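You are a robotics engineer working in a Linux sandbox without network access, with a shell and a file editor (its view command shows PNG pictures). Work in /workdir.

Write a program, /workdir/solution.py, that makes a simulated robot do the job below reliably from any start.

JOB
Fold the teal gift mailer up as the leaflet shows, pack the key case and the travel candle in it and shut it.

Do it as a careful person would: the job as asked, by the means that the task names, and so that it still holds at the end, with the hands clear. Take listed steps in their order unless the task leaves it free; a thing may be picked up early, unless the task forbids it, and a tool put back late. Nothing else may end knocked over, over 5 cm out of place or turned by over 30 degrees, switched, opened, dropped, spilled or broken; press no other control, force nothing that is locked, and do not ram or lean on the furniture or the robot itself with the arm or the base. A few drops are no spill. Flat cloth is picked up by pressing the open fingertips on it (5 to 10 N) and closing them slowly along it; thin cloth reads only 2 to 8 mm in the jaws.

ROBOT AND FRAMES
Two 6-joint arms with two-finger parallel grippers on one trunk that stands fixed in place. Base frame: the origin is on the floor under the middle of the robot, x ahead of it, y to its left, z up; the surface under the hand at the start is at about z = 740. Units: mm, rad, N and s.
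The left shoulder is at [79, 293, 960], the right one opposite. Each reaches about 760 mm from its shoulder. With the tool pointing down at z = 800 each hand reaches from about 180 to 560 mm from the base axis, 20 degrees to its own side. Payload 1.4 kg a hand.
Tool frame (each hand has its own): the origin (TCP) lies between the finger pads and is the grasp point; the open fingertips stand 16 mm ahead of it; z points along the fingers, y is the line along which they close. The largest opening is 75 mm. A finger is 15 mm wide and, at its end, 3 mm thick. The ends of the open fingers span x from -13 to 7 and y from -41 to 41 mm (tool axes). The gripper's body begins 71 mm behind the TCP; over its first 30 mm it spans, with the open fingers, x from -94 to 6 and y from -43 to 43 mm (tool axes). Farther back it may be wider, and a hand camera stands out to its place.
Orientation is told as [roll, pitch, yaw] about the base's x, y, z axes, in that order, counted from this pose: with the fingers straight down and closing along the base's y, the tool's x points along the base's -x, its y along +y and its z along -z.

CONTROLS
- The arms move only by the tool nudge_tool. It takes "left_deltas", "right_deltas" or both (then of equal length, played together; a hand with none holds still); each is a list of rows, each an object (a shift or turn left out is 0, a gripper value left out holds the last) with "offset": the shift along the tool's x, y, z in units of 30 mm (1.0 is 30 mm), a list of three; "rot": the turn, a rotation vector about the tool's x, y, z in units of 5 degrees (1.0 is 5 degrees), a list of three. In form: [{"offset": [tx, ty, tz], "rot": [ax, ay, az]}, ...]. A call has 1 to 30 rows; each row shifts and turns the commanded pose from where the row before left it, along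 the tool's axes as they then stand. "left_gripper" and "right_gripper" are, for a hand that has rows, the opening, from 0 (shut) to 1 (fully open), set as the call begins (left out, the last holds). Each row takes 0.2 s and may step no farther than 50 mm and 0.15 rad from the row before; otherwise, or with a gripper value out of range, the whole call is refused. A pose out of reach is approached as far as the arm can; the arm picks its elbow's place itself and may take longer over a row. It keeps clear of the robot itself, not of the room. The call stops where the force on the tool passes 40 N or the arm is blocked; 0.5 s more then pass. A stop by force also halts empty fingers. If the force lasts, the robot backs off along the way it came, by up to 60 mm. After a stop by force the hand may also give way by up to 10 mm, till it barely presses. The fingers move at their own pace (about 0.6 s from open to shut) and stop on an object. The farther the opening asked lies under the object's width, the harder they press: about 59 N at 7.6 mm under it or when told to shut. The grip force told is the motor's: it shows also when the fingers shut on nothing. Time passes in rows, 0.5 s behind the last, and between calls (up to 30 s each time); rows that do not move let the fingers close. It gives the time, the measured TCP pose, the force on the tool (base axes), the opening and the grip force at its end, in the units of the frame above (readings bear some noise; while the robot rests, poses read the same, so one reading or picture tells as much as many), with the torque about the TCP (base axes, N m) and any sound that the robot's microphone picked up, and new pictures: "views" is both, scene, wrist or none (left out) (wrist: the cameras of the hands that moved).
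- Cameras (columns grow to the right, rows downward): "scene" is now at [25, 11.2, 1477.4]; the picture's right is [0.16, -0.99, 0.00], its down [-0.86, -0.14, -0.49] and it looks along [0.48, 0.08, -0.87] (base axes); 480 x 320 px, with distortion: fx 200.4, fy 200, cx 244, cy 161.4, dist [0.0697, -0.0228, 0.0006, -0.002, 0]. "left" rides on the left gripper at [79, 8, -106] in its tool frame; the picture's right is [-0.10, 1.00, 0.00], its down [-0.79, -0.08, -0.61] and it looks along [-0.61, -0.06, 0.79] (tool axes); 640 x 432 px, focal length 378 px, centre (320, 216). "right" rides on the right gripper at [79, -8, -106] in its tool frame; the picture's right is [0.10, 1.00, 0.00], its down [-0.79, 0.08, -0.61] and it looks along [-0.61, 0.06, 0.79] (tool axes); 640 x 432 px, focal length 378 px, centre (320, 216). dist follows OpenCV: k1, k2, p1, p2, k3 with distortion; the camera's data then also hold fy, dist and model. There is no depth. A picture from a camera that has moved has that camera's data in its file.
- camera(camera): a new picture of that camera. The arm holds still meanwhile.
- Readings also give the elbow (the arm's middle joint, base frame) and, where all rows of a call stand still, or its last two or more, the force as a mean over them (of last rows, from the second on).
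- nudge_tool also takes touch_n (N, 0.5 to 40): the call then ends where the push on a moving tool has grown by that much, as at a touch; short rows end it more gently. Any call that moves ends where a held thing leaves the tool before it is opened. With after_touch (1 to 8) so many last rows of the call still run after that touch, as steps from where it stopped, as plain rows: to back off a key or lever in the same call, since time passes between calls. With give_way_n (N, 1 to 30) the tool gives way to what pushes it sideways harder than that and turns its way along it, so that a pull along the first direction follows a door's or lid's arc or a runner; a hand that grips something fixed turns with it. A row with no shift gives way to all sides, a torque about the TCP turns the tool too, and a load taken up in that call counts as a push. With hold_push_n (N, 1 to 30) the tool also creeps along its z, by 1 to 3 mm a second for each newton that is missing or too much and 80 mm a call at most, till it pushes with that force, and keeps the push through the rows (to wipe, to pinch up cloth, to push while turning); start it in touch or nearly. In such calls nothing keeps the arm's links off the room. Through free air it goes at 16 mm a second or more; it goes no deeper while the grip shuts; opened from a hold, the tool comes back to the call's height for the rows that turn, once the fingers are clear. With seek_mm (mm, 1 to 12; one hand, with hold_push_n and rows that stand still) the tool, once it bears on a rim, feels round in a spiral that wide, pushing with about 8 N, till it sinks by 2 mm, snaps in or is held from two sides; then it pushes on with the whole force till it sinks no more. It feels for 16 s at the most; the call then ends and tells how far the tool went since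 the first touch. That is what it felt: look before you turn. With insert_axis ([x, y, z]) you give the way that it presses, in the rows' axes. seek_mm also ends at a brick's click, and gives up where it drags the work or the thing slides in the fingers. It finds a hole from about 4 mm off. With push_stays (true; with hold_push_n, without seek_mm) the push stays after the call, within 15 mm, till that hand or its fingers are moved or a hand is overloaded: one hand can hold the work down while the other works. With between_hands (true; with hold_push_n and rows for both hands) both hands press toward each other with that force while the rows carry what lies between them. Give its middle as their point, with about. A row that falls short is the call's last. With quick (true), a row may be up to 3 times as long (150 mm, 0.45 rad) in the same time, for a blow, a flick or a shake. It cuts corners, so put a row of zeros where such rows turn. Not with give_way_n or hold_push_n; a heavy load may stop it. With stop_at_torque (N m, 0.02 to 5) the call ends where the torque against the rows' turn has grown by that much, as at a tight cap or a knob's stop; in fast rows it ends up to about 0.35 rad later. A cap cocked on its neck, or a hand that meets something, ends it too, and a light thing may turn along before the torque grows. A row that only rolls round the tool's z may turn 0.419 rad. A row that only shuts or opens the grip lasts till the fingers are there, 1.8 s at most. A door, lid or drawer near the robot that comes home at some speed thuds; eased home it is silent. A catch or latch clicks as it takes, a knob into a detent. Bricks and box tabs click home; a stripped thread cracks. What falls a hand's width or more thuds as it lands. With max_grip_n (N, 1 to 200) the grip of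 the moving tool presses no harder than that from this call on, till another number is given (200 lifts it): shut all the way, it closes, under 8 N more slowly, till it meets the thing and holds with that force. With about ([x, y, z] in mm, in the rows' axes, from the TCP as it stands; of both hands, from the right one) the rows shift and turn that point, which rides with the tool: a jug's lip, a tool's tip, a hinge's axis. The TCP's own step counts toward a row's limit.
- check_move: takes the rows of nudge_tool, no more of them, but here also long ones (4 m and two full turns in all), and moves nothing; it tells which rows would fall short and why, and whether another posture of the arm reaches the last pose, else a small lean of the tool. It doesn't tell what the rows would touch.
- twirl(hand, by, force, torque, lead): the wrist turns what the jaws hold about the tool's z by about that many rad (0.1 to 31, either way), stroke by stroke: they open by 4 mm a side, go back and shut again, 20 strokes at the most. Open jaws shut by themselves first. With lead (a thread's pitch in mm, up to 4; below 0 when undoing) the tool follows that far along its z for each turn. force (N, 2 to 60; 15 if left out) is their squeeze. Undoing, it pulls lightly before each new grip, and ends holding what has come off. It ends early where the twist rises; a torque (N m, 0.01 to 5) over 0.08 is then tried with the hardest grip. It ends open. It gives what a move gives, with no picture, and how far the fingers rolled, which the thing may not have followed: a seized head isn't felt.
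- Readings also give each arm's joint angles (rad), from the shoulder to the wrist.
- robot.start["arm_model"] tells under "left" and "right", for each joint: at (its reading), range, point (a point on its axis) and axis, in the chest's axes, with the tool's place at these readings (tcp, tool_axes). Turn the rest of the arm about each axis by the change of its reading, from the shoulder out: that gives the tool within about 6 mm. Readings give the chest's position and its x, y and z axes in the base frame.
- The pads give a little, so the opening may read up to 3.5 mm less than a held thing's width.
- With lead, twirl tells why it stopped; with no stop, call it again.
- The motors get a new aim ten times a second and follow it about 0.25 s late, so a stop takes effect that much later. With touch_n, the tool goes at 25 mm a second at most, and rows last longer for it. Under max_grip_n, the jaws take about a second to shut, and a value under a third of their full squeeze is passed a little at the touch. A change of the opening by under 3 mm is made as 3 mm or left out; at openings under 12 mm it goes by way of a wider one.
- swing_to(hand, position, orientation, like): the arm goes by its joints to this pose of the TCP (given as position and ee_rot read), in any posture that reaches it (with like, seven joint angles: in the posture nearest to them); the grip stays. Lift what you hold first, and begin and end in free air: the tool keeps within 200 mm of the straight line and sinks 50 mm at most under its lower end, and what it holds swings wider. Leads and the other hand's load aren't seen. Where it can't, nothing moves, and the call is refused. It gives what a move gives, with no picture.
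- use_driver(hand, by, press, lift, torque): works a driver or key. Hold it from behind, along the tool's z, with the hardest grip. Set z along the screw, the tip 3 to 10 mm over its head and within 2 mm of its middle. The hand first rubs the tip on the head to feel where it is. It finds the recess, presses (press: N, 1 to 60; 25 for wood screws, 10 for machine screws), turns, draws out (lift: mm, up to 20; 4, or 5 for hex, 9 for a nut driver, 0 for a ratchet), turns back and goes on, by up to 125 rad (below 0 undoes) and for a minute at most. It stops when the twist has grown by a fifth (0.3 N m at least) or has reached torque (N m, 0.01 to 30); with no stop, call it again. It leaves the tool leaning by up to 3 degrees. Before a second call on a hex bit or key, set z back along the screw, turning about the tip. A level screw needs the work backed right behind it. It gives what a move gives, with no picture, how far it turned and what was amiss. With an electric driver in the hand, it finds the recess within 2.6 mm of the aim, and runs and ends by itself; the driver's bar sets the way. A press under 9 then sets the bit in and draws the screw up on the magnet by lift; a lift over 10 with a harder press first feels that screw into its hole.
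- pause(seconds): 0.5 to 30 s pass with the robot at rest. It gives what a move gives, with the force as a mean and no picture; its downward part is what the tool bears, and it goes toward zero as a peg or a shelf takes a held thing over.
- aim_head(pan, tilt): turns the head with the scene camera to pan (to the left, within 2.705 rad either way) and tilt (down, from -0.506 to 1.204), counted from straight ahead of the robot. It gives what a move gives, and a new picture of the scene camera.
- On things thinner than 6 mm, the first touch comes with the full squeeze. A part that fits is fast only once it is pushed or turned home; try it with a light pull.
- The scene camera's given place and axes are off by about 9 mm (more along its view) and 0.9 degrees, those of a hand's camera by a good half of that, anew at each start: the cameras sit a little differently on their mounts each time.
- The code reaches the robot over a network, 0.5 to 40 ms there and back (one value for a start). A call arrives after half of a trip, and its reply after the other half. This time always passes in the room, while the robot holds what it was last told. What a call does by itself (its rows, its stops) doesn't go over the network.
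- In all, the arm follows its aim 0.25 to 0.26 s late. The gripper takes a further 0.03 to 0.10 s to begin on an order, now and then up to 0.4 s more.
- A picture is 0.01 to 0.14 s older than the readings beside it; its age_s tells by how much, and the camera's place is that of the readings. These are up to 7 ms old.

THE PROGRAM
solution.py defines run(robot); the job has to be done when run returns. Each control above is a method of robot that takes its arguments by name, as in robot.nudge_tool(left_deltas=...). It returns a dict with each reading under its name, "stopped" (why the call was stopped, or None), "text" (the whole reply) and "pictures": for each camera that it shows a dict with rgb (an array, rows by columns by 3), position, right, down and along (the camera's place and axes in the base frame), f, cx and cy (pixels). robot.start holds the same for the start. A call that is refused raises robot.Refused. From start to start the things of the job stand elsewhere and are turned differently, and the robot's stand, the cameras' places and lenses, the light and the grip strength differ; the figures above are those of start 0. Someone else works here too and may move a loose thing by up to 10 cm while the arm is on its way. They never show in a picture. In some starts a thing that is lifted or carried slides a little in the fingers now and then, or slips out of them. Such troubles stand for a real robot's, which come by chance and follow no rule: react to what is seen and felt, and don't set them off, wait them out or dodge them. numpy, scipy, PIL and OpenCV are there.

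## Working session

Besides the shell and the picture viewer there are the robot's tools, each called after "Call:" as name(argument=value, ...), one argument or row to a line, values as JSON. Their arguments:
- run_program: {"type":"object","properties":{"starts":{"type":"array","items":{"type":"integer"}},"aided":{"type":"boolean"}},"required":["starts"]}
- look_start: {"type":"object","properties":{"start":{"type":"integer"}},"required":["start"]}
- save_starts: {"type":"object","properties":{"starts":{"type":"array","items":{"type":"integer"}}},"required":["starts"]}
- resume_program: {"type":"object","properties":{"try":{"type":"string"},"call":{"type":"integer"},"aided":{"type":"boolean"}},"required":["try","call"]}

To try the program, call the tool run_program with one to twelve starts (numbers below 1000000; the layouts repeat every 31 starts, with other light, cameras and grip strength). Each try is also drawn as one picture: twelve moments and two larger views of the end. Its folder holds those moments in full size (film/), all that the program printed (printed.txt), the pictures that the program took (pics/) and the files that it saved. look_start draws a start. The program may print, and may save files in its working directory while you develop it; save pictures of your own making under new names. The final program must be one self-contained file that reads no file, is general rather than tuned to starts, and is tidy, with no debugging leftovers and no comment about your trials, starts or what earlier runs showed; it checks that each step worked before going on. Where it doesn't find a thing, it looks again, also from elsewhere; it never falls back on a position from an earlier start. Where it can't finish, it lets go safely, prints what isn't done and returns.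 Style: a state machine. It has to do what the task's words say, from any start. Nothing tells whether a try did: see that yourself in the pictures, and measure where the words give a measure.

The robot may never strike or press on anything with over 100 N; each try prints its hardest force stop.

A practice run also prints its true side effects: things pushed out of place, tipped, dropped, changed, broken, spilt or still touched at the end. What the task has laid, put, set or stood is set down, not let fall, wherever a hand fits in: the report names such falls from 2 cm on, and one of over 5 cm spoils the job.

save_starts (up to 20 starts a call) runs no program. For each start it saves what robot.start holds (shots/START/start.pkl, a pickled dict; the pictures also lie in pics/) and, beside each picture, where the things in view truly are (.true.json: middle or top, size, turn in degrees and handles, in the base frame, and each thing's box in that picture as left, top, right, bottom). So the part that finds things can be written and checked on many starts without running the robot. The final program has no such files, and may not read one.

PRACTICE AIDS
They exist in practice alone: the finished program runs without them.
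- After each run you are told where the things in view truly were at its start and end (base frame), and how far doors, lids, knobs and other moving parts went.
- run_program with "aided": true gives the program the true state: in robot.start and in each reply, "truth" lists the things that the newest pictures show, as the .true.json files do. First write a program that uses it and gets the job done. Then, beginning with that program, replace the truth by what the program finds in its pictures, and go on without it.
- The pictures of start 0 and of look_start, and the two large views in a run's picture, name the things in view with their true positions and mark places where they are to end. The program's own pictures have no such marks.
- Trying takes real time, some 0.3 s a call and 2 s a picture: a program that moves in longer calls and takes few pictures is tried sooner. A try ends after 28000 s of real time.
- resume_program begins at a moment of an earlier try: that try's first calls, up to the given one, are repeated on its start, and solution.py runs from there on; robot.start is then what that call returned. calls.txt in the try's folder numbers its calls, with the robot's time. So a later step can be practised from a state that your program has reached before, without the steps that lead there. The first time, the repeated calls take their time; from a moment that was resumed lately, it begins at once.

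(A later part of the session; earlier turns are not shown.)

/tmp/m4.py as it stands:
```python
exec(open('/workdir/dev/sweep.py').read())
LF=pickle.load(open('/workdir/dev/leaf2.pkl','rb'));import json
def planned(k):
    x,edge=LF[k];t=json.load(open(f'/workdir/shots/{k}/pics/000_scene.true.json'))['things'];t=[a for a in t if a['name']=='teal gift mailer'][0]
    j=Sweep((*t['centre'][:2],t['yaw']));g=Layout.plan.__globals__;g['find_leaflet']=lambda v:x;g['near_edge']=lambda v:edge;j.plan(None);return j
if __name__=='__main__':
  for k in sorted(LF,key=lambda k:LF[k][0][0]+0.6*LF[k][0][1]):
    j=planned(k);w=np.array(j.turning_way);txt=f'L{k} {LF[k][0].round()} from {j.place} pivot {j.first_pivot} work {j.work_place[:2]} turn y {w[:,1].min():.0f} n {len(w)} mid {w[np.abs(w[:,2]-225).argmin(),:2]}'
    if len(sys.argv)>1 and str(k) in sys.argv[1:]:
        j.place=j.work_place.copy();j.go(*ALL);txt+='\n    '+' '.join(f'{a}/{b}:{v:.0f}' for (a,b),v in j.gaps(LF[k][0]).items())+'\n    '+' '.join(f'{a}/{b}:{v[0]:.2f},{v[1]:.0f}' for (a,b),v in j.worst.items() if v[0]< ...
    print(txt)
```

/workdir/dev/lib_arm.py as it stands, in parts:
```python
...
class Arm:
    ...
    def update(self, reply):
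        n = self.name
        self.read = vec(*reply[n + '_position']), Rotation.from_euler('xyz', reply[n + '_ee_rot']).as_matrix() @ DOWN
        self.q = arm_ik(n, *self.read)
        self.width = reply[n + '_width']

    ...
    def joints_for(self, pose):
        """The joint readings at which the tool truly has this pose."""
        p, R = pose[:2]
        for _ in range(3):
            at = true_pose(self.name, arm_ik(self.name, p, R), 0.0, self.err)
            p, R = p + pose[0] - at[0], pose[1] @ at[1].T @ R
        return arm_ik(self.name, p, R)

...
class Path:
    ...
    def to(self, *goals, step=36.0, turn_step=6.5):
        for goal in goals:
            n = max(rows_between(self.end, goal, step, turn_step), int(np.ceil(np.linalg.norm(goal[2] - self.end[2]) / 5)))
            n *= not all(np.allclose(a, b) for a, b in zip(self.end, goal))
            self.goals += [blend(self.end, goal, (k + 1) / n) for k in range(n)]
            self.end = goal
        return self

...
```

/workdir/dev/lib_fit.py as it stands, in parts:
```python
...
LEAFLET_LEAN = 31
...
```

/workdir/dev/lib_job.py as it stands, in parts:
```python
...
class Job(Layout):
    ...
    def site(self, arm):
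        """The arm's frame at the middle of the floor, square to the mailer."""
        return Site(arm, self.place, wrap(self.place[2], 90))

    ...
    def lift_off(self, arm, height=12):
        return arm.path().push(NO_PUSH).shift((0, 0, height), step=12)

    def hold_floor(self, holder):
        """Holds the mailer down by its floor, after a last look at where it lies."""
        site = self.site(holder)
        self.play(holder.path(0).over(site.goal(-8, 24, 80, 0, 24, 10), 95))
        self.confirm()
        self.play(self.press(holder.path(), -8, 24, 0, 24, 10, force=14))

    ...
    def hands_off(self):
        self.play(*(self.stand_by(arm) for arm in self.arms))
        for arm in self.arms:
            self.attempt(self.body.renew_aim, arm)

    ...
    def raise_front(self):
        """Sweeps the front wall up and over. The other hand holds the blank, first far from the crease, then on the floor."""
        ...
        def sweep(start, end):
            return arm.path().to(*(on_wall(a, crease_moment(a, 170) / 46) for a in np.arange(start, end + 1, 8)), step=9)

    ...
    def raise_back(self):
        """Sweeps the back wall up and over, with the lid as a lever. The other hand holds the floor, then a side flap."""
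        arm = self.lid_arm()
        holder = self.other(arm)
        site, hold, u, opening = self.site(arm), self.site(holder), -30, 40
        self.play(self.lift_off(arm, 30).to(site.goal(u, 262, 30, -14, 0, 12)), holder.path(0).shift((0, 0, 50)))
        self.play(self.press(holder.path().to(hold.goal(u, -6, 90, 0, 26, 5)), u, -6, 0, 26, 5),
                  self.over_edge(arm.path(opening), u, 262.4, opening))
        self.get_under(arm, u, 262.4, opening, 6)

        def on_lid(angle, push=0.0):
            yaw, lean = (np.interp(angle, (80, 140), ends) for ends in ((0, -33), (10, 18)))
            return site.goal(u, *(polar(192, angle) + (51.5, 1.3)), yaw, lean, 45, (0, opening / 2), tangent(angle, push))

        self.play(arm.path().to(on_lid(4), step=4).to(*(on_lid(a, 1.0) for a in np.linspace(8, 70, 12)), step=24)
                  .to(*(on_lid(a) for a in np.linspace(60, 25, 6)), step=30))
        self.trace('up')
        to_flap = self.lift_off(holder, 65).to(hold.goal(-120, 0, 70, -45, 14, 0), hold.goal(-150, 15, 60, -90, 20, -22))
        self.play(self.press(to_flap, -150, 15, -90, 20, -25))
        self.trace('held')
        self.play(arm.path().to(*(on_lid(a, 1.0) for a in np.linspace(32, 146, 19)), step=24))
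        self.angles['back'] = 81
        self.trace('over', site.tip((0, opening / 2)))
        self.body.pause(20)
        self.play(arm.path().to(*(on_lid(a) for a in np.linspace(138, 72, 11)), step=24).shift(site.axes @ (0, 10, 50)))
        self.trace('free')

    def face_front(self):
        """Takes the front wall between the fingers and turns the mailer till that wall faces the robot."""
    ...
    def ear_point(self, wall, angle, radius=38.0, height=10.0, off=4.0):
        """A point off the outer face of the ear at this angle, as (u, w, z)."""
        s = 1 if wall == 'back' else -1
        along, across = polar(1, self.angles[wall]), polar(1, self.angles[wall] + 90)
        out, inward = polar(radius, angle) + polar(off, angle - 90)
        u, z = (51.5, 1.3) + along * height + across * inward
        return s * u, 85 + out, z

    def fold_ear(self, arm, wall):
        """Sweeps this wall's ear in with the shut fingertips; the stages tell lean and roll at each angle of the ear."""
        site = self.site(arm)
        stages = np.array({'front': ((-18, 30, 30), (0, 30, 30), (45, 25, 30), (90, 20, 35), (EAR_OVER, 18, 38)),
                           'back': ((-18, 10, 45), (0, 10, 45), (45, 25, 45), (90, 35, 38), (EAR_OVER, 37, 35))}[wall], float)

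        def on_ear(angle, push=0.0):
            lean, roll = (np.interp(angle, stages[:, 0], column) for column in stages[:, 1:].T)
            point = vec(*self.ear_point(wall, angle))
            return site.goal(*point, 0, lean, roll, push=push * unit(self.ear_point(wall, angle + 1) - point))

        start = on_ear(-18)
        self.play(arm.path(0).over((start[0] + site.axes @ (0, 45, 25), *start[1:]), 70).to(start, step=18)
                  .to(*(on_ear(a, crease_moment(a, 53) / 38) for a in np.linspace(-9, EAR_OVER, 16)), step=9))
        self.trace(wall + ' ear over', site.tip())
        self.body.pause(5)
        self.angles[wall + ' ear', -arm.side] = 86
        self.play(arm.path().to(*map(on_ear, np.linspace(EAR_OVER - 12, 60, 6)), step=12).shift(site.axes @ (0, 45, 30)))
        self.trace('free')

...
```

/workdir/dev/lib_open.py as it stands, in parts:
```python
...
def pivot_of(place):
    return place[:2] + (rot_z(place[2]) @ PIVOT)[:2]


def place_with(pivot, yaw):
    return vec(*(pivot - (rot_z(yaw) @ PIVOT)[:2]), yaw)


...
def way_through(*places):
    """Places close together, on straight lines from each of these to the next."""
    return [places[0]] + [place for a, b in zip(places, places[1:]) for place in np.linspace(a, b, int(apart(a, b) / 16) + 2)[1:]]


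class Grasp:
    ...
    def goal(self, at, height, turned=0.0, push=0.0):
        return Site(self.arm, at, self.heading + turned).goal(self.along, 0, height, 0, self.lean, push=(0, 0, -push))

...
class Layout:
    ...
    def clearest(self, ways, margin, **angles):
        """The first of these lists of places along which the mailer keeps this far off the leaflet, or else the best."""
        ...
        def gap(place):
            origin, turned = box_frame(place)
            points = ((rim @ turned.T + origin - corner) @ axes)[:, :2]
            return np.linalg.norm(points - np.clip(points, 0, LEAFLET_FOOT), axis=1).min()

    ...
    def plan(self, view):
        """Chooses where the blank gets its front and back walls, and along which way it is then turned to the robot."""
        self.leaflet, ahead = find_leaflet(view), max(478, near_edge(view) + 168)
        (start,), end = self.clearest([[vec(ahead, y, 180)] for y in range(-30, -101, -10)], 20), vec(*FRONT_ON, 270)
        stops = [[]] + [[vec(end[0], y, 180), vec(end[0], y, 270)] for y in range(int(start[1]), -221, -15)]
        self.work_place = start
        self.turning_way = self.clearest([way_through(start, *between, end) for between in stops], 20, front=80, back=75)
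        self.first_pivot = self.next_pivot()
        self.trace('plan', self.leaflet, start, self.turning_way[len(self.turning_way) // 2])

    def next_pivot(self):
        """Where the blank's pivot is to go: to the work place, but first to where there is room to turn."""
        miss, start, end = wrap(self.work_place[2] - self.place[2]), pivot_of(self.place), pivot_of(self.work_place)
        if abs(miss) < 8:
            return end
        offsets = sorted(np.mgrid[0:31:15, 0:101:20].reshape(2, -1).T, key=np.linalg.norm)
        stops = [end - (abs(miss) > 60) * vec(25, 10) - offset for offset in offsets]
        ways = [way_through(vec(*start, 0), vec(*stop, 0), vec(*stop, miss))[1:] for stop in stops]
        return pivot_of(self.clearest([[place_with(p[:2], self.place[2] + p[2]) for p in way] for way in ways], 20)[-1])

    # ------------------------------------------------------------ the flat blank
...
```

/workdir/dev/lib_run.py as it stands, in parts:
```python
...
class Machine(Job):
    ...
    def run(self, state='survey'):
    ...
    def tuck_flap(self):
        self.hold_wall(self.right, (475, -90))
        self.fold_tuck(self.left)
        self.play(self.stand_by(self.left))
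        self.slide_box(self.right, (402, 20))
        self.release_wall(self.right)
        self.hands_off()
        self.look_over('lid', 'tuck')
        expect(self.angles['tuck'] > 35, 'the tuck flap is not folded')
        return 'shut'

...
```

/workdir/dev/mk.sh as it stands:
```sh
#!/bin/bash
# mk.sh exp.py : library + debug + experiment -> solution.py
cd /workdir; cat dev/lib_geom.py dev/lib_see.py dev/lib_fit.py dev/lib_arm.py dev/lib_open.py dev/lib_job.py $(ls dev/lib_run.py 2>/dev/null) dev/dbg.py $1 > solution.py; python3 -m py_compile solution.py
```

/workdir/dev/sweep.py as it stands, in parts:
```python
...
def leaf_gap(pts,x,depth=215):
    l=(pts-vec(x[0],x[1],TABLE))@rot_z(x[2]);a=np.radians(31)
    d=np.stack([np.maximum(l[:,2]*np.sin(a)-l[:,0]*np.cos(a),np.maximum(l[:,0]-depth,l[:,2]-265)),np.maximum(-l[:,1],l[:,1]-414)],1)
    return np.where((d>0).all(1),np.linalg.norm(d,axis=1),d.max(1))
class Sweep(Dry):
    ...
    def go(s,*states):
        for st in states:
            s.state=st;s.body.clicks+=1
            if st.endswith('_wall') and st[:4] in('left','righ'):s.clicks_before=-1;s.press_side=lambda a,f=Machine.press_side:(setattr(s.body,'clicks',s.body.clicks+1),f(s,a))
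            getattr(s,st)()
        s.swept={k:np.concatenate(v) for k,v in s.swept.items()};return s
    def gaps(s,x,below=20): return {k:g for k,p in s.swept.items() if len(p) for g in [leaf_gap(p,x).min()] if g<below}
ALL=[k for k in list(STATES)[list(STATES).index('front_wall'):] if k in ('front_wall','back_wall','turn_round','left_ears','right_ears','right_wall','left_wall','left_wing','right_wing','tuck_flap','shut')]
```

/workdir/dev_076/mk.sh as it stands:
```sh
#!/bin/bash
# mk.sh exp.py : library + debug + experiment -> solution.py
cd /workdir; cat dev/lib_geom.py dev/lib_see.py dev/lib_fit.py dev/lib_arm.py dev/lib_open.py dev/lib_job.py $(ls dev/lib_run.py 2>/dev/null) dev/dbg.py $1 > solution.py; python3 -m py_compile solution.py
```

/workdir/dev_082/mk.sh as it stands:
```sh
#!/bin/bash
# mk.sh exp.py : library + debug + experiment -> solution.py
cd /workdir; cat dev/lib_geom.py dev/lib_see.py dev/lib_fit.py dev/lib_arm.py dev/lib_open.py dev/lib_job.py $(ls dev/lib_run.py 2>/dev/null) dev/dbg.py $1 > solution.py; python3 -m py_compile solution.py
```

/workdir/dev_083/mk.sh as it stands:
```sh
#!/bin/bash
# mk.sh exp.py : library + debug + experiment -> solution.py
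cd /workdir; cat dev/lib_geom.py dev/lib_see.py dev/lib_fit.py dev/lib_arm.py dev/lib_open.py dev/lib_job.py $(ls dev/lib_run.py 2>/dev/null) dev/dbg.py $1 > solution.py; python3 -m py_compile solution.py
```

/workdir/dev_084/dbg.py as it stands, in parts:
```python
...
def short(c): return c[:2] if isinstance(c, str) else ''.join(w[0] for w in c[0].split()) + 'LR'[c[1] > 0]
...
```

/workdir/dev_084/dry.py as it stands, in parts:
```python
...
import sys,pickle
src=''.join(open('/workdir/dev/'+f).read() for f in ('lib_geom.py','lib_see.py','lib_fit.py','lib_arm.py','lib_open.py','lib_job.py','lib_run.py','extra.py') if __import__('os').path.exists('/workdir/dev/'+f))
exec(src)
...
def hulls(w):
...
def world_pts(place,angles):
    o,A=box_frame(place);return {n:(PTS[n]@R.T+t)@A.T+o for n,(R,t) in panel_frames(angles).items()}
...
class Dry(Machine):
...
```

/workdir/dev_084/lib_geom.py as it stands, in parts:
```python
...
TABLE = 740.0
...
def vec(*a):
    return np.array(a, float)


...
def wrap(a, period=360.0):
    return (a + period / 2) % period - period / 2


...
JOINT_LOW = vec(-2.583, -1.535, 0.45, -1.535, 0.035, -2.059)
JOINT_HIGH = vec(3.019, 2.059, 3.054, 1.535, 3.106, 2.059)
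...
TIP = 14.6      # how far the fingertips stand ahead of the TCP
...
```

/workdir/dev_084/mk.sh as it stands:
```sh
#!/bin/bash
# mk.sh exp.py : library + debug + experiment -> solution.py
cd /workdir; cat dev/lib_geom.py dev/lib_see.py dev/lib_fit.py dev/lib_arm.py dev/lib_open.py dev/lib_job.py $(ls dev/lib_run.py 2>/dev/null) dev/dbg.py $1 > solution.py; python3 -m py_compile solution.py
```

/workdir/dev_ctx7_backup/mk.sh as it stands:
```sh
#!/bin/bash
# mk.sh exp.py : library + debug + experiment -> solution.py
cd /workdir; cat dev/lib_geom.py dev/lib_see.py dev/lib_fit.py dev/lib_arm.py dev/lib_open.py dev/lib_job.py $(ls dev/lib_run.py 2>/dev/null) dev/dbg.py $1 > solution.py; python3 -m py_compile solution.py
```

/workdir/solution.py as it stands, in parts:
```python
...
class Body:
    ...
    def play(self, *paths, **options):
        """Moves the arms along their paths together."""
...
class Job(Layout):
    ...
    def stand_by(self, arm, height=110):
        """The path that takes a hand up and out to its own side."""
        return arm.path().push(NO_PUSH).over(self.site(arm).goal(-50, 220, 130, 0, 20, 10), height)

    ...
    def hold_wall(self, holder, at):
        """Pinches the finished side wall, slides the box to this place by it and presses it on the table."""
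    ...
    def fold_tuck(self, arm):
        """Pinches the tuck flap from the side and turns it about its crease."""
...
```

```bash
cd /workdir; grep -h '^FAIL' runs/07[2-8]_start*/trace.txt runs/08[35]_start*/trace.txt | cut -d' ' -f3- | cut -c1-70 | sort | uniq -c | sort -rn; cat runs/084_start*/printed.txt | cut -c1-90 | sort | uniq -c | sort -rn
python3 - <<'E'
def sub(f,a,b,n=1):
    s=open('dev/'+f).read();assert s.count(a)==n,(f,a,s.count(a));open('dev/'+f,'w').write(s.replace(a,b))
sub('lib_open.py','''            points = ((rim @ turned.T + origin - corner) @ axes)[:, :2]
''','''            points = (rim @ turned.T + origin - corner) @ axes
            points = points[:, :2] - points[:, 2:] * (np.tan(np.radians(LEAFLET_LEAN)), 0)
''')
sub('lib_open.py','''        miss, start, end = wrap(self.work_place[2] - self.place[2]), pivot_of(self.place), pivot_of(self.work_place)
        if abs(miss) < 8:
            return end
        offsets = sorted(np.mgrid[0:31:15, 0:101:20].reshape(2, -1).T, key=np.linalg.norm)
        stops = [end - (abs(miss) > 60) * vec(25, 10) - offset for offset in offsets]
        ways = [way_through(vec(*start, 0), vec(*stop, 0), vec(*stop, miss))[1:] for stop in stops]
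        return pivot_of(self.clearest([[place_with(p[:2], self.place[2] + p[2]) for p in way] for way in ways], 20)[-1])
''','''        miss = wrap(self.work_place[2] - self.place[2])
        pivot, yaws = pivot_of(self.work_place) - (abs(miss) > 60) * vec(25, 10), self.place[2] + np.linspace(0, miss, 25)
        offsets = sorted(np.mgrid[0:31:15, 0:101:20].reshape(2, -1).T, key=np.linalg.norm) if abs(miss) > 8 else [0]
        return pivot_of(self.clearest([[place_with(pivot - offset, yaw) for yaw in yaws] for offset in offsets], 18)[0])
''')
sub('lib_open.py','for between in stops], 20, front=80','for between in stops], 18, front=80')
E
cat > /tmp/m5.py <<'E'
__name__='x'
exec(open('/tmp/m4.py').read())
def boxgap(j,place,x,**a):
    return leaf_gap(np.concatenate([v[::3] for v in world_pts(place,{**j.angles,**a}).values()]),x).min()
for k in sorted(LF,key=lambda k:LF[k][0][0]+0.6*LF[k][0][1]):
    j=planned(k);x=LF[k][0];w=np.array(j.turning_way)
    g0=[boxgap(j,place_with(p,j.place[2]),x) for p in np.linspace(pivot_of(j.place),j.first_pivot,15)]
    g1=min(boxgap(j,place_with(j.first_pivot,a),x) for a in j.place[2]+np.linspace(0,wrap(180-j.place[2]),30))
    g2=min(boxgap(j,p,x,front=80,back=75) for p in w)
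    if min(min(g0),g1,g2)<35:print(f'L{k} start {g0[0]:.0f} shift {min(g0):.0f} turn {g1:.0f} face {g2:.0f} pivot {j.first_pivot} work y {j.work_place[1]} mid {w[np.abs(w[:,2]-225).argmin(),:2]}')
class Tell(Sweep):
    def trace(s,label,*m): s.label=label
    def fake_play(s,*paths,**o):
        for p in paths:
            if p.goals:
                g=[leaf_gap(hulls(p.arm.width if p.grip is None else p.grip)[1]@q[1].T+q[0],s.x).min() for q in p.goals];k=int(np.argmin(g))
                if g[k]<15:print('  ',s.state,'after',s.label,p.arm.name,f'{g[k]:.0f} at {k}/{len(g)} tip',p.goals[k][0]+TIP*p.goals[k][1][:,2])
        Sweep.fake_play(s,*paths,**o)
j=planned(8);j.__class__=Tell;j.x=LF[8][0];j.label='';j.place=j.work_place.copy();j.go(*ALL)
print(' '.join(f'{a}/{b}:{v[0]:.2f},{v[1]:.0f}' for (a,b),v in j.worst.items() if v[0]<0.3 or v[1]<220))
E
python3 /tmp/m5.py
```

```text
     11 the key case has been moved
      9 the tuck flap is not folded
      5 the travel candle has been moved
      5 the mailer is not to be seen from the side
      4 the side wall is not locked
      4 the flat blank is not to be seen
      3 the side wall is not between the fingers
      3 the right hand does not reach [ 406. -288.  784.]
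      2 stopped in row 5 (right hand): the held thing left the tool; the comma
      2 stopped in row 3 (right hand): the arm was blocked; the commanded pose
      2 stopped in row 13 (right hand): the arm was blocked (hand on something
      2 left hand out of reach, approached as far as the arm can: row 9 (row 9
      1 the travel candle is no longer there
      1 the side wall's tab is not in its slot
      1 the right hand does not reach [485.  17. 888.]
      1 the right hand does not reach [483.  17. 886.]
      1 the right hand does not reach [456.  -9. 704.]
      1 the right hand does not reach [442. -28. 706.]
      1 the right hand does not reach [441. -98. 706.]
      1 the right hand does not reach [432. -32. 709.]
      1 the right hand does not reach [427.  18. 708.]
      1 the right hand does not reach [421. -32. 707.]
      1 the right hand does not reach [420. -38. 708.]
      1 the right hand does not reach [416. -29. 709.]
      1 the right hand does not reach [414. -68. 713.]
      1 the right hand does not reach [409. -48. 707.]
      1 the right hand does not reach [407. -13. 716.]
      1 the right hand does not reach [401. -33. 718.]
      1 the right hand does not reach [398. -36. 717.]
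      1 the right hand does not reach [393.  13. 804.]
      1 the right hand does not reach [390. -35. 727.]
      1 the pictures of the blank do not agree
      1 the lid is not shut
      1 the left hand does not reach [473. 174. 818.]
      1 the left hand does not reach [473. 171. 818.]
      1 the left hand does not reach [320. 400. 995.]
      1 the key case is no longer where it was seen
      1 the key case is no longer there
      1 the key case does not go down into the box
      1 stopped in row 4 (right hand): the held thing left the tool; the comma
      1 stopped in row 4 (right hand): the force on the tool passed its limit 
      1 stopped in row 3 (right hand): the arm was blocked (hand on something 
      1 stopped in row 19 (right hand): the force on the tool passed its limit
      1 stopped in row 13 (left hand): the force on the tool passed its limit 
      1 left hand out of reach, approached as far as the arm can: row 3 (row 3
      1 left hand out of reach, approached as far as the arm can: row 2 (row 2
     11 The mailer is folded, packed and shut.
      3 raising the front wall: the front wall does not stand
      2 rolling in the left wall: the side wall's tab is not in its slot
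      2 packing the candle and the key case: the key case is no longer there
      2 folding in the left ears: the left hand does not reach [510.   7. 768.]
      1 rolling in the right wall: the side wall's tab is not in its slot
      1 packing the candle and the key case: the travel candle is no longer there
      1 laying the blank straight: stopped in row 19 (left hand): the force on the tool passed its
      1 folding in the left ears: an ear is not folded in
      1 Not done: folding in the left ears; folding in the right ears; rolling in the right wall; 
L8 start 92 shift 24 turn 24 face 9 pivot [ 478. -180.] work y -100.0 mid [ 420. -175.]
L1 start 84 shift 21 turn 21 face 15 pivot [ 453. -110.] work y -40.0 mid [420. -55.]
L19 start 51 shift 51 turn 24 face 17 pivot [ 438. -120.] work y -30.0 mid [420. -30.]
L30 start 31 shift 19 turn 39 face 25 pivot [ 453. -100.] work y -30.0 mid [420. -30.]
L4 start 59 shift 59 turn 24 face 22 pivot [ 453. -130.] work y -60.0 mid [420. -60.]
L10 start 72 shift 71 turn 41 face 18 pivot [ 453. -160.] work y -90.0 mid [450.4 -47.1]
L11 start 41 shift 41 turn 31 face 31 pivot [ 453. -100.] work y -30.0 mid [420. -30.]
L2 start 65 shift 65 turn 66 face 20 pivot [ 453. -100.] work y -30.0 mid [447.5 -14.2]
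L20 start 86 shift 83 turn 43 face 17 pivot [ 453. -140.] work y -70.0 mid [449. -35.]
L27 start 7 shift 1 turn 77 face 27 pivot [ 453. -100.] work y -30.0 mid [447.5 -14.2]
L29 start 29 shift 29 turn 43 face 16 pivot [ 453. -100.] work y -30.0 mid [447.5 -14.2]
L5 start 58 shift 58 turn 52 face 19 pivot [ 453. -100.] work y -30.0 mid [447.5 -14.2]
L21 start 198 shift 90 turn 55 face 35 pivot [ 453. -100.] work y -30.0 mid [447.5 -14.2]
L6 start 6 shift 6 turn 67 face 38 pivot [ 453. -100.] work y -30.0 mid [447.5 -14.2]
L17 start 9 shift 9 turn 116 face 70 pivot [ 453. -100.] work y -30.0 mid [447.5 -14.2]
L15 start 34 shift 34 turn 129 face 89 pivot [ 453. -100.] work y -30.0 mid [447.5 -14.2]
right_wall/r:0.62,208 left_wall/r:0.14,255 left_wall/l:0.14,262 left_wing/r:0.28,203 left_wing/l:0.19,261 right_wing/l:0.58,203 tuck_flap/r:0.56,214 tuck_flap/l:0.14,347 shut/l:0.10,231 shut/r:0.14,344
```

```bash
cd /workdir; cat > /tmp/m6.py <<'E'
__name__='x'
exec(open('/tmp/m4.py').read())
class Tell(Sweep):
    def trace(s,label,*m): s.label=label
    def fake_play(s,*paths,**o):
        for p in paths:
            if p.goals:
                g=[leaf_gap(hulls(p.arm.width if p.grip is None else p.grip)[1]@q[1].T+q[0],s.x).min() for q in p.goals];k=int(np.argmin(g))
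                if g[k]<18:print('  ',s.state,'after',s.label,p.arm.name,f'{g[k]:.0f} at {k}/{len(g)} tip',p.goals[k][0]+TIP*p.goals[k][1][:,2],np.round(g[max(k-3,0):k+4]))
        Sweep.fake_play(s,*paths,**o)
j=planned(8);j.__class__=Tell;j.play=j.body.play=j.fake_play;j.x=LF[8][0];j.label='';j.place=j.work_place.copy();j.go(*ALL)
E
python3 /tmp/m6.py
cat > /tmp/m7.py <<'E'
exec(open('/workdir/dev/sweep.py').read())
x=vec(482,48,-9.6)
for X in (420,410):
  for back in (76,):
    j=Dry((X,0,-90));j.angles.update(front=81,back=back);site=j.site(j.left)
    for ang,lean,roll in [(-18,10,45),(-18,25,45),(-18,35,45),(-25,35,45),(-18,35,35),(-18,40,35),(0,10,45),(0,25,45),(0,35,45),(0,35,38),(20,17,45),(20,30,45),(20,35,40),(45,25,45),(45,35,42)]:
        j.angles['back ear',-1]=max(ang,0);W=world_pts(j.place,j.angles);g=site.goal(*j.ear_point('back',ang),0,lean,roll);t=''
        for name,pts in W.items():
            d,part=gap(g,0,pts)
            if d<22:t+=f' {short(name)}:{part} {d-1.3:.0f}'
        H=hulls(0)[1];q=j.left.joints_for(g);out=(g[0]+site.axes@(0,45,25),g[1])
        print(X,ang,lean,roll,'leaf %.0f out %.0f'%(leaf_gap(H@g[1].T+g[0],x).min(),leaf_gap(H@out[1].T+out[0],x).min()),'low %.0f'%((H[H[:,2]<-20]@g[1].T+g[0])[:,2].min()-TABLE),'joint %.2f'%np.minimum(q-JOINT_LOW,JOINT_HIGH-q).min(),t)
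E
python3 /tmp/m7.py | head -15
```

```text
   front_wall after  left -2 at 11/12 tip [426.9   6.2 747.3] [18.  2. -0. -2.]
   front_wall after  left -2 at 0/38 tip [426.9   5.8 745.8] [-2. -1. -1. -1.]
   front_wall after under left 6 at 3/4 tip [436.  -11.1 755.1] [14. 11.  9.  6.]
   front_wall after held left 8 at 0/13 tip [436.  -12.  759.8] [ 8. 11. 14. 16.]
   front_wall after half left 15 at 0/15 tip [436.  -18.2 773.6] [15. 16. 18. 19.]
   left_ears after turned left -34 at 8/25 tip [488.4 119.9 748.7] [-15. -21. -28. -34. -29. -22.  -9.]
   tuck_flap after tuck held left 0 at 4/5 tip [513.6 -38.  928.3] [11.  7.  4.  0.]
   tuck_flap after tuck over left -15 at 4/5 tip [506.9 -38.  912.9] [ -5.  -7.  -9. -15.]
   tuck_flap after tuck over left -25 at 2/5 tip [507.6 -38.  900.9] [-20. -25. -25. -25. -25.]
   tuck_flap after tuck over left -25 at 0/9 tip [510.4 -38.  892.7] [-25. -24. -23. -22.]
   tuck_flap after tuck over left 5 at 0/3 tip [498.3 -11.3 919.1] [ 5.  9. 13.]
420 -18 10 45 leaf -35 out -16 low 20 joint 0.80  oL:tip 7 tL:tip 17 iL:rail 11 beL:tip -1 wL:rail 14
420 -18 25 45 leaf -7 out 12 low 15 joint 0.92  fl:tip 20 ba:tip 20 oL:tip 6 tL:fing 16 iL:rail 7 beL:tip -3 wL:rail 15
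420 -18 35 45 leaf 4 out 24 low 10 joint 0.86  oL:tip 5 tL:fing 13 iL:rail 5 feL:cam 12 beL:tip -3 wL:rail 16
420 -25 35 45 leaf 0 out 19 low 9 joint 0.87  oL:tip 6 tL:fing 13 iL:rail 4 feL:cam 8 beL:tip -4 wL:rail 15
420 -18 35 35 leaf 5 out 24 low 21 joint 0.90  fl:tip 20 oL:tip 5 tL:fing 16 iL:rail 12 feL:cam 10 beL:tip -4 wL:rail 5
420 -18 40 35 leaf 5 out 24 low 11 joint 0.82  oL:tip 5 tL:fing 15 iL:rail 10 feL:cam 3 beL:tip -4 wL:rail 5
420 0 10 45 leaf -24 out -5 low 23 joint 0.80  oL:tip 3 tL:tip 18 iL:rail 15 beL:tip -3 wL:rail 15
420 0 25 45 leaf 4 out 23 low 18 joint 0.91  oL:tip 3 tL:tip 17 iL:rail 10 beL:tip -3 wL:rail 17
420 0 35 45 leaf 16 out 35 low 13 joint 0.82  fl:tip 19 oL:tip 2 tL:fing 14 iL:rail 7 beL:tip -3 wL:rail 18
420 0 35 38 leaf 16 out 35 low 21 joint 0.84  fl:tip 20 oL:tip 2 tL:fing 16 iL:rail 11 feL:cam 20 beL:tip -3 wL:rail 11
420 20 17 45 leaf 1 out 21 low 24 joint 0.84  oL:tip 6 tL:tip 20 iL:rail 14 beL:tip -3 wL:rail 14
420 20 30 45 leaf 26 out 45 low 19 joint 0.85  oL:tip 5 tL:fing 19 iL:rail 10 beL:tip -3 wL:rail 19
420 20 35 40 leaf 28 out 47 low 22 joint 0.77  fl:tip 19 oL:tip 5 tL:fing 19 iL:rail 13 beL:tip -3 wL:rail 17
420 45 25 45 leaf 29 out 49 low 24 joint 0.87  fl:tip 20 oL:tip 8 iL:rail 14 beL:tip -3 wL:rail 15
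420 45 35 42 leaf 41 out 60 low 23 joint 0.71  fl:tip 18 oL:tip 7 iL:rail 13 beL:tip -3 wL:rail 20
```

```bash
cd /workdir; md5sum solution.py solution_084.py; cat > /tmp/m8.py <<'E'
exec(open('/workdir/dev/sweep.py').read())
x=vec(482,48,-9.6)
for X in (440,455,475):
  for Y in (-90,-110,-130,-150):
    j=Sweep((420,0,-90));j.angles.update(front=89,back=89,lid=0);j.state='t'
    for a in j.arms:a.goal=j.site(a).goal(-50,220,130,0,20,10)
    j.hold_wall(j.right,(X,Y));j.fold_tuck(j.left);j.play(j.stand_by(j.left));j.go()
    print(X,Y,{k[1]:round(v) for k,v in j.gaps(x,60).items()},{k[1]:(round(v[0],2),round(v[1])) for k,v in j.worst.items()})
E
python3 /tmp/m8.py
```

```text
68f45917a3309da475e3e140fb96cb7b  solution.py
68f45917a3309da475e3e140fb96cb7b  solution_084.py
440 -90 {'box': -6, 'l': 6} {'r': (np.float64(0.44), 210), 'l': (np.float64(0.04), 312)}
440 -110 {'box': -4, 'l': 3} {'r': (np.float64(0.4), 207), 'l': (np.float64(0.07), 312)}
440 -130 {'box': -2, 'l': 0} {'r': (np.float64(0.37), 205), 'l': (np.float64(0.1), 312)}
440 -150 {'box': -1, 'l': 0} {'r': (np.float64(0.34), 203), 'l': (np.float64(0.13), 312)}
455 -90 {'box': -15, 'l': -7} {'r': (np.float64(0.5), 223), 'l': (np.float64(0.08), 327)}
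455 -110 {'box': -14, 'l': -10} {'r': (np.float64(0.46), 220), 'l': (np.float64(0.11), 327)}
455 -130 {'box': -13, 'l': -13} {'r': (np.float64(0.43), 218), 'l': (np.float64(0.14), 327)}
455 -150 {'box': -13, 'l': -12} {'r': (np.float64(0.4), 217), 'l': (np.float64(0.18), 327)}
475 -90 {'box': -30, 'l': -24} {'r': (np.float64(0.57), 240), 'l': (np.float64(0.14), 347)}
475 -110 {'box': -29, 'l': -27} {'r': (np.float64(0.54), 238), 'l': (np.float64(0.17), 347)}
475 -130 {'box': -27, 'l': -27} {'r': (np.float64(0.51), 237), 'l': (np.float64(0.2), 347)}
475 -150 {'box': -19, 'l': -26} {'r': (np.float64(0.48), 235), 'l': (np.float64(0.23), 347)}
```

```bash
cd /workdir; python3 - <<'E'
def sub(f,a,b,n=1):
    s=open('dev/'+f).read();assert s.count(a)==n,(f,a,s.count(a));open('dev/'+f,'w').write(s.replace(a,b))
sub('lib_job.py',"((-18, 10, 45), (0, 10, 45), (45, 25, 45), (90, 35, 38)","((-18, 29, 41), (0, 29, 41), (45, 29, 43), (90, 35, 38)")
sub('lib_open.py',"range(-30, -101, -10)], 20)","range(-30, -111, -10)], 28)")
sub('lib_run.py','''        self.hold_wall(self.right, (475, -90))
''','''        nearer = 0 if self.leaflet is None else np.clip(520 - self.leaflet[0], 0, 40)
        self.hold_wall(self.right, (475 - nearer, -90 - 2 * nearer))
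''')
E
python3 /tmp/m6.py; python3 /tmp/m5.py
cat > /tmp/m9.py <<'E'
exec(open('/workdir/dev/dry.py').read())
for x,y in((478,-110),(490,-125)):
    print('=== y',y);j=Dry((x,y,180));j.raise_front();j.hands_off();j.raise_back();j.hands_off()
    j.turning_way=way_through(vec(478,-110,180),vec(420,-190,180),vec(420,-190,270),vec(420,0,270));j.face_front()
j.angles['back']=76;j.hands_off();j.hold_floor(j.right);j.fold_ear(j.left,'back')
E
python3 /tmp/m9.py | grep -v '^--' | grep -E '===|JOINT|WRIST|CAM|low|:'
```

```text
   front_wall after  left 6 at 11/12 tip [426.9  -3.8 747.3] [16. 10.  8.  6.]
   front_wall after  left 6 at 1/38 tip [426.9  -4.5 744.3] [6. 6. 6. 7. 8.]
   front_wall after under left 5 at 3/4 tip [436.  -21.1 755.1] [13. 10.  7.  5.]
   front_wall after held left 7 at 0/13 tip [436.  -22.  759.8] [ 7. 10. 12. 15.]
   front_wall after half left 13 at 0/15 tip [436.  -28.2 773.6] [13. 15. 17. 18.]
   left_ears after turned left 5 at 8/25 tip [488.4 119.9 748.7] [24. 18. 11.  5. 10. 17. 22.]
   tuck_flap after tuck over left 14 at 4/5 tip [ 468.9 -114.   912.9] [23. 21. 19. 14.]
   tuck_flap after tuck over left 2 at 3/5 tip [ 470.8 -114.   896.8] [8. 3. 2. 2. 3.]
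   tuck_flap after tuck over left 3 at 0/9 tip [ 472.4 -114.   892.7] [3. 3. 4. 6.]
L8 start 92 shift 17 turn 17 face 9 pivot [ 463. -170.] work y -110.0 mid [ 420. -215.]
L1 start 84 shift 22 turn 22 face 21 pivot [ 453. -140.] work y -70.0 mid [420. -70.]
L19 start 51 shift 51 turn 19 face 21 pivot [ 438. -110.] work y -40.0 mid [420. -40.]
L30 start 31 shift 19 turn 39 face 25 pivot [ 453. -100.] work y -30.0 mid [420. -30.]
L4 start 59 shift 59 turn 29 face 32 pivot [ 453. -140.] work y -70.0 mid [420. -70.]
L10 start 72 shift 72 turn 48 face 23 pivot [ 453. -180.] work y -110.0 mid [449. -55.]
L11 start 41 shift 41 turn 31 face 31 pivot [ 453. -100.] work y -30.0 mid [420. -30.]
L2 start 65 shift 65 turn 66 face 20 pivot [ 453. -100.] work y -30.0 mid [447.5 -14.2]
L20 start 86 shift 86 turn 47 face 21 pivot [ 453. -150.] work y -80.0 mid [450.4 -41.9]
L27 start 7 shift 1 turn 77 face 27 pivot [ 453. -100.] work y -30.0 mid [447.5 -14.2]
L29 start 29 shift 29 turn 43 face 16 pivot [ 453. -100.] work y -30.0 mid [447.5 -14.2]
L5 start 58 shift 58 turn 52 face 19 pivot [ 453. -100.] work y -30.0 mid [447.5 -14.2]
L21 start 198 shift 90 turn 55 face 35 pivot [ 453. -100.] work y -30.0 mid [447.5 -14.2]
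L6 start 6 shift 6 turn 67 face 38 pivot [ 453. -100.] work y -30.0 mid [447.5 -14.2]
L17 start 9 shift 9 turn 116 face 70 pivot [ 453. -100.] work y -30.0 mid [447.5 -14.2]
L15 start 34 shift 34 turn 129 face 89 pivot [ 453. -100.] work y -30.0 mid [447.5 -14.2]
right_wall/r:0.62,208 left_wall/r:0.14,255 left_wall/l:0.14,262 left_wing/r:0.28,203 left_wing/l:0.19,261 right_wing/l:0.58,203 tuck_flap/r:0.32,199 tuck_flap/l:0.16,308 shut/l:0.10,231 shut/r:0.14,344
=== y -110
   n=10 L fr:fing -6@0 | HANDS 27@0 wr 249
   n=14 R tu:tip -4@9 | HANDS 50@0 wr 270
   n=19 R tu:tip 7@3
   n=8 R fr:fing -5@2
   n=47 R fr:fing -4@0 li:body -13@18 tu:body -7@20 feR:tip -4@44 beR:tip -4@29 wR:body -21@12
=== y -125
   n=10 L fr:fing -6@0 | HANDS 27@0 wr 249
   n=16 L JOINT3 -0.20@6 | R
   n=34 L JOINT3 0.04@9
   n=14 R tu:tip -4@9 | HANDS 50@0 wr 270
   n=19 R tu:tip 7@3
   n=8 R fr:fing -5@2
   n=48 R fr:fing -4@1 li:rail 0@23 tu:body 5@23 feR:tip -3@44 beR:tip -3@28 wR:body -21@18
   n=25 L low 18 beL:tip -4@8 wL:rail 7@24 | HANDS 29@24 wr 213
   n=8 L beL:fing -5@0 | HANDS 34@0 wr 221
```

```bash
cd /workdir; python3 - <<'E'
def sub(f,a,b,n=1):
    s=open('dev/'+f).read();assert s.count(a)==n,(f,a,s.count(a));open('dev/'+f,'w').write(s.replace(a,b))
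sub('lib_run.py',"np.clip(520 - self.leaflet[0], 0, 40)","np.clip(520 - self.leaflet[0], 0, 32)")
sub('lib_job.py',"hold.goal(u, -6, 90, 0, 26, 5)), u, -6, 0, 26, 5)","hold.goal(u - 15, -4, 88, 0, 32, 8)), u, -6, 0, 26, 5)")
sub('lib_job.py',"to_flap = self.lift_off(holder, 65).to(hold.goal(-120, 0, 70, -45, 14, 0), hold.goal(-150, 15, 60, -90, 20, -22))",
 "to_flap = self.lift_off(holder).to(hold.goal(u - 30, -6, 68, 0, 26, 5), hold.goal(-120, 0, 70, -45, 20, 0),\n                                           hold.goal(-150, 15, 60, -90, 20, -22))")
E
python3 /tmp/m9.py | grep -v '^--' | grep -E '===|JOINT|WRIST|CAM|low|:' | cut -c1-110; python3 /tmp/m5.py | tail -1
cat > /tmp/m10.py <<'E'
exec(open('/workdir/dev/dry.py').read())
for y in(-30,-110):
    j=Dry((478,y,180));j.verbose=False;j.raise_front();j.hands_off();j.verbose=True;j.raise_back();print()
E
python3 /tmp/m10.py | grep -v '^--'
cat > dev/x.py <<'E'
def experiment(j):
    j.run()
E
dev/mk.sh dev/x.py
```

```text
=== y -110
   n=10 L fr:fing -6@0 | HANDS 27@0 wr 249
   n=14 R tu:tip -4@9 | HANDS 50@0 wr 270
   n=19 R tu:tip 7@3
   n=8 R fr:fing -5@2
   n=47 R fr:fing -4@0 li:body -13@18 tu:body -7@20 feR:tip -4@44 beR:tip -4@29 wR:body -21@12
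=== y -125
   n=10 L fr:fing -6@0 | HANDS 27@0 wr 249
   n=14 R tu:tip -4@9 | HANDS 50@0 wr 270
   n=19 R tu:tip 7@3
   n=8 R fr:fing -5@2
   n=48 R fr:fing -4@1 li:rail 0@23 tu:body 5@23 feR:tip -3@44 beR:tip -3@28 wR:body -21@18
   n=25 L low 18 beL:tip -4@8 wL:rail 7@24 | HANDS 29@24 wr 213
   n=8 L beL:fing -5@0 | HANDS 34@0 wr 221
right_wall/r:0.62,208 left_wall/r:0.14,255 left_wall/l:0.14,262 left_wing/r:0.28,203 left_wing/l:0.19,261 right_wing/l:0.58,203 tuck_flap/r:0.35,205 tuck_flap/l:0.15,315 shut/l:0.10,231 shut/r:0.14,344
   n=8 R | L
   n=16 L | R
   n=38 R
   n=22 R | HANDS 54@14 wr 288
   n=31 L
   n=19 R | HANDS 49@18 wr 266
   n=14 R tu:tip -4@9 | HANDS 50@0 wr 270

   n=8 R | L
   n=16 L | R
   n=38 R
   n=22 R | HANDS 54@14 wr 288
   n=31 L
   n=19 R | HANDS 49@18 wr 266
   n=14 R tu:tip -4@9 | HANDS 50@0 wr 270
```

```bash
cd /workdir; dev/mk.sh dev/x.py && grep -c "def find_leaflet\|def next_pivot\|class Dev" solution.py; tail -2 solution.py; ls runs | tail -2
```

```text
3
def experiment(j):
    j.run()
085_start110
086_start109
```

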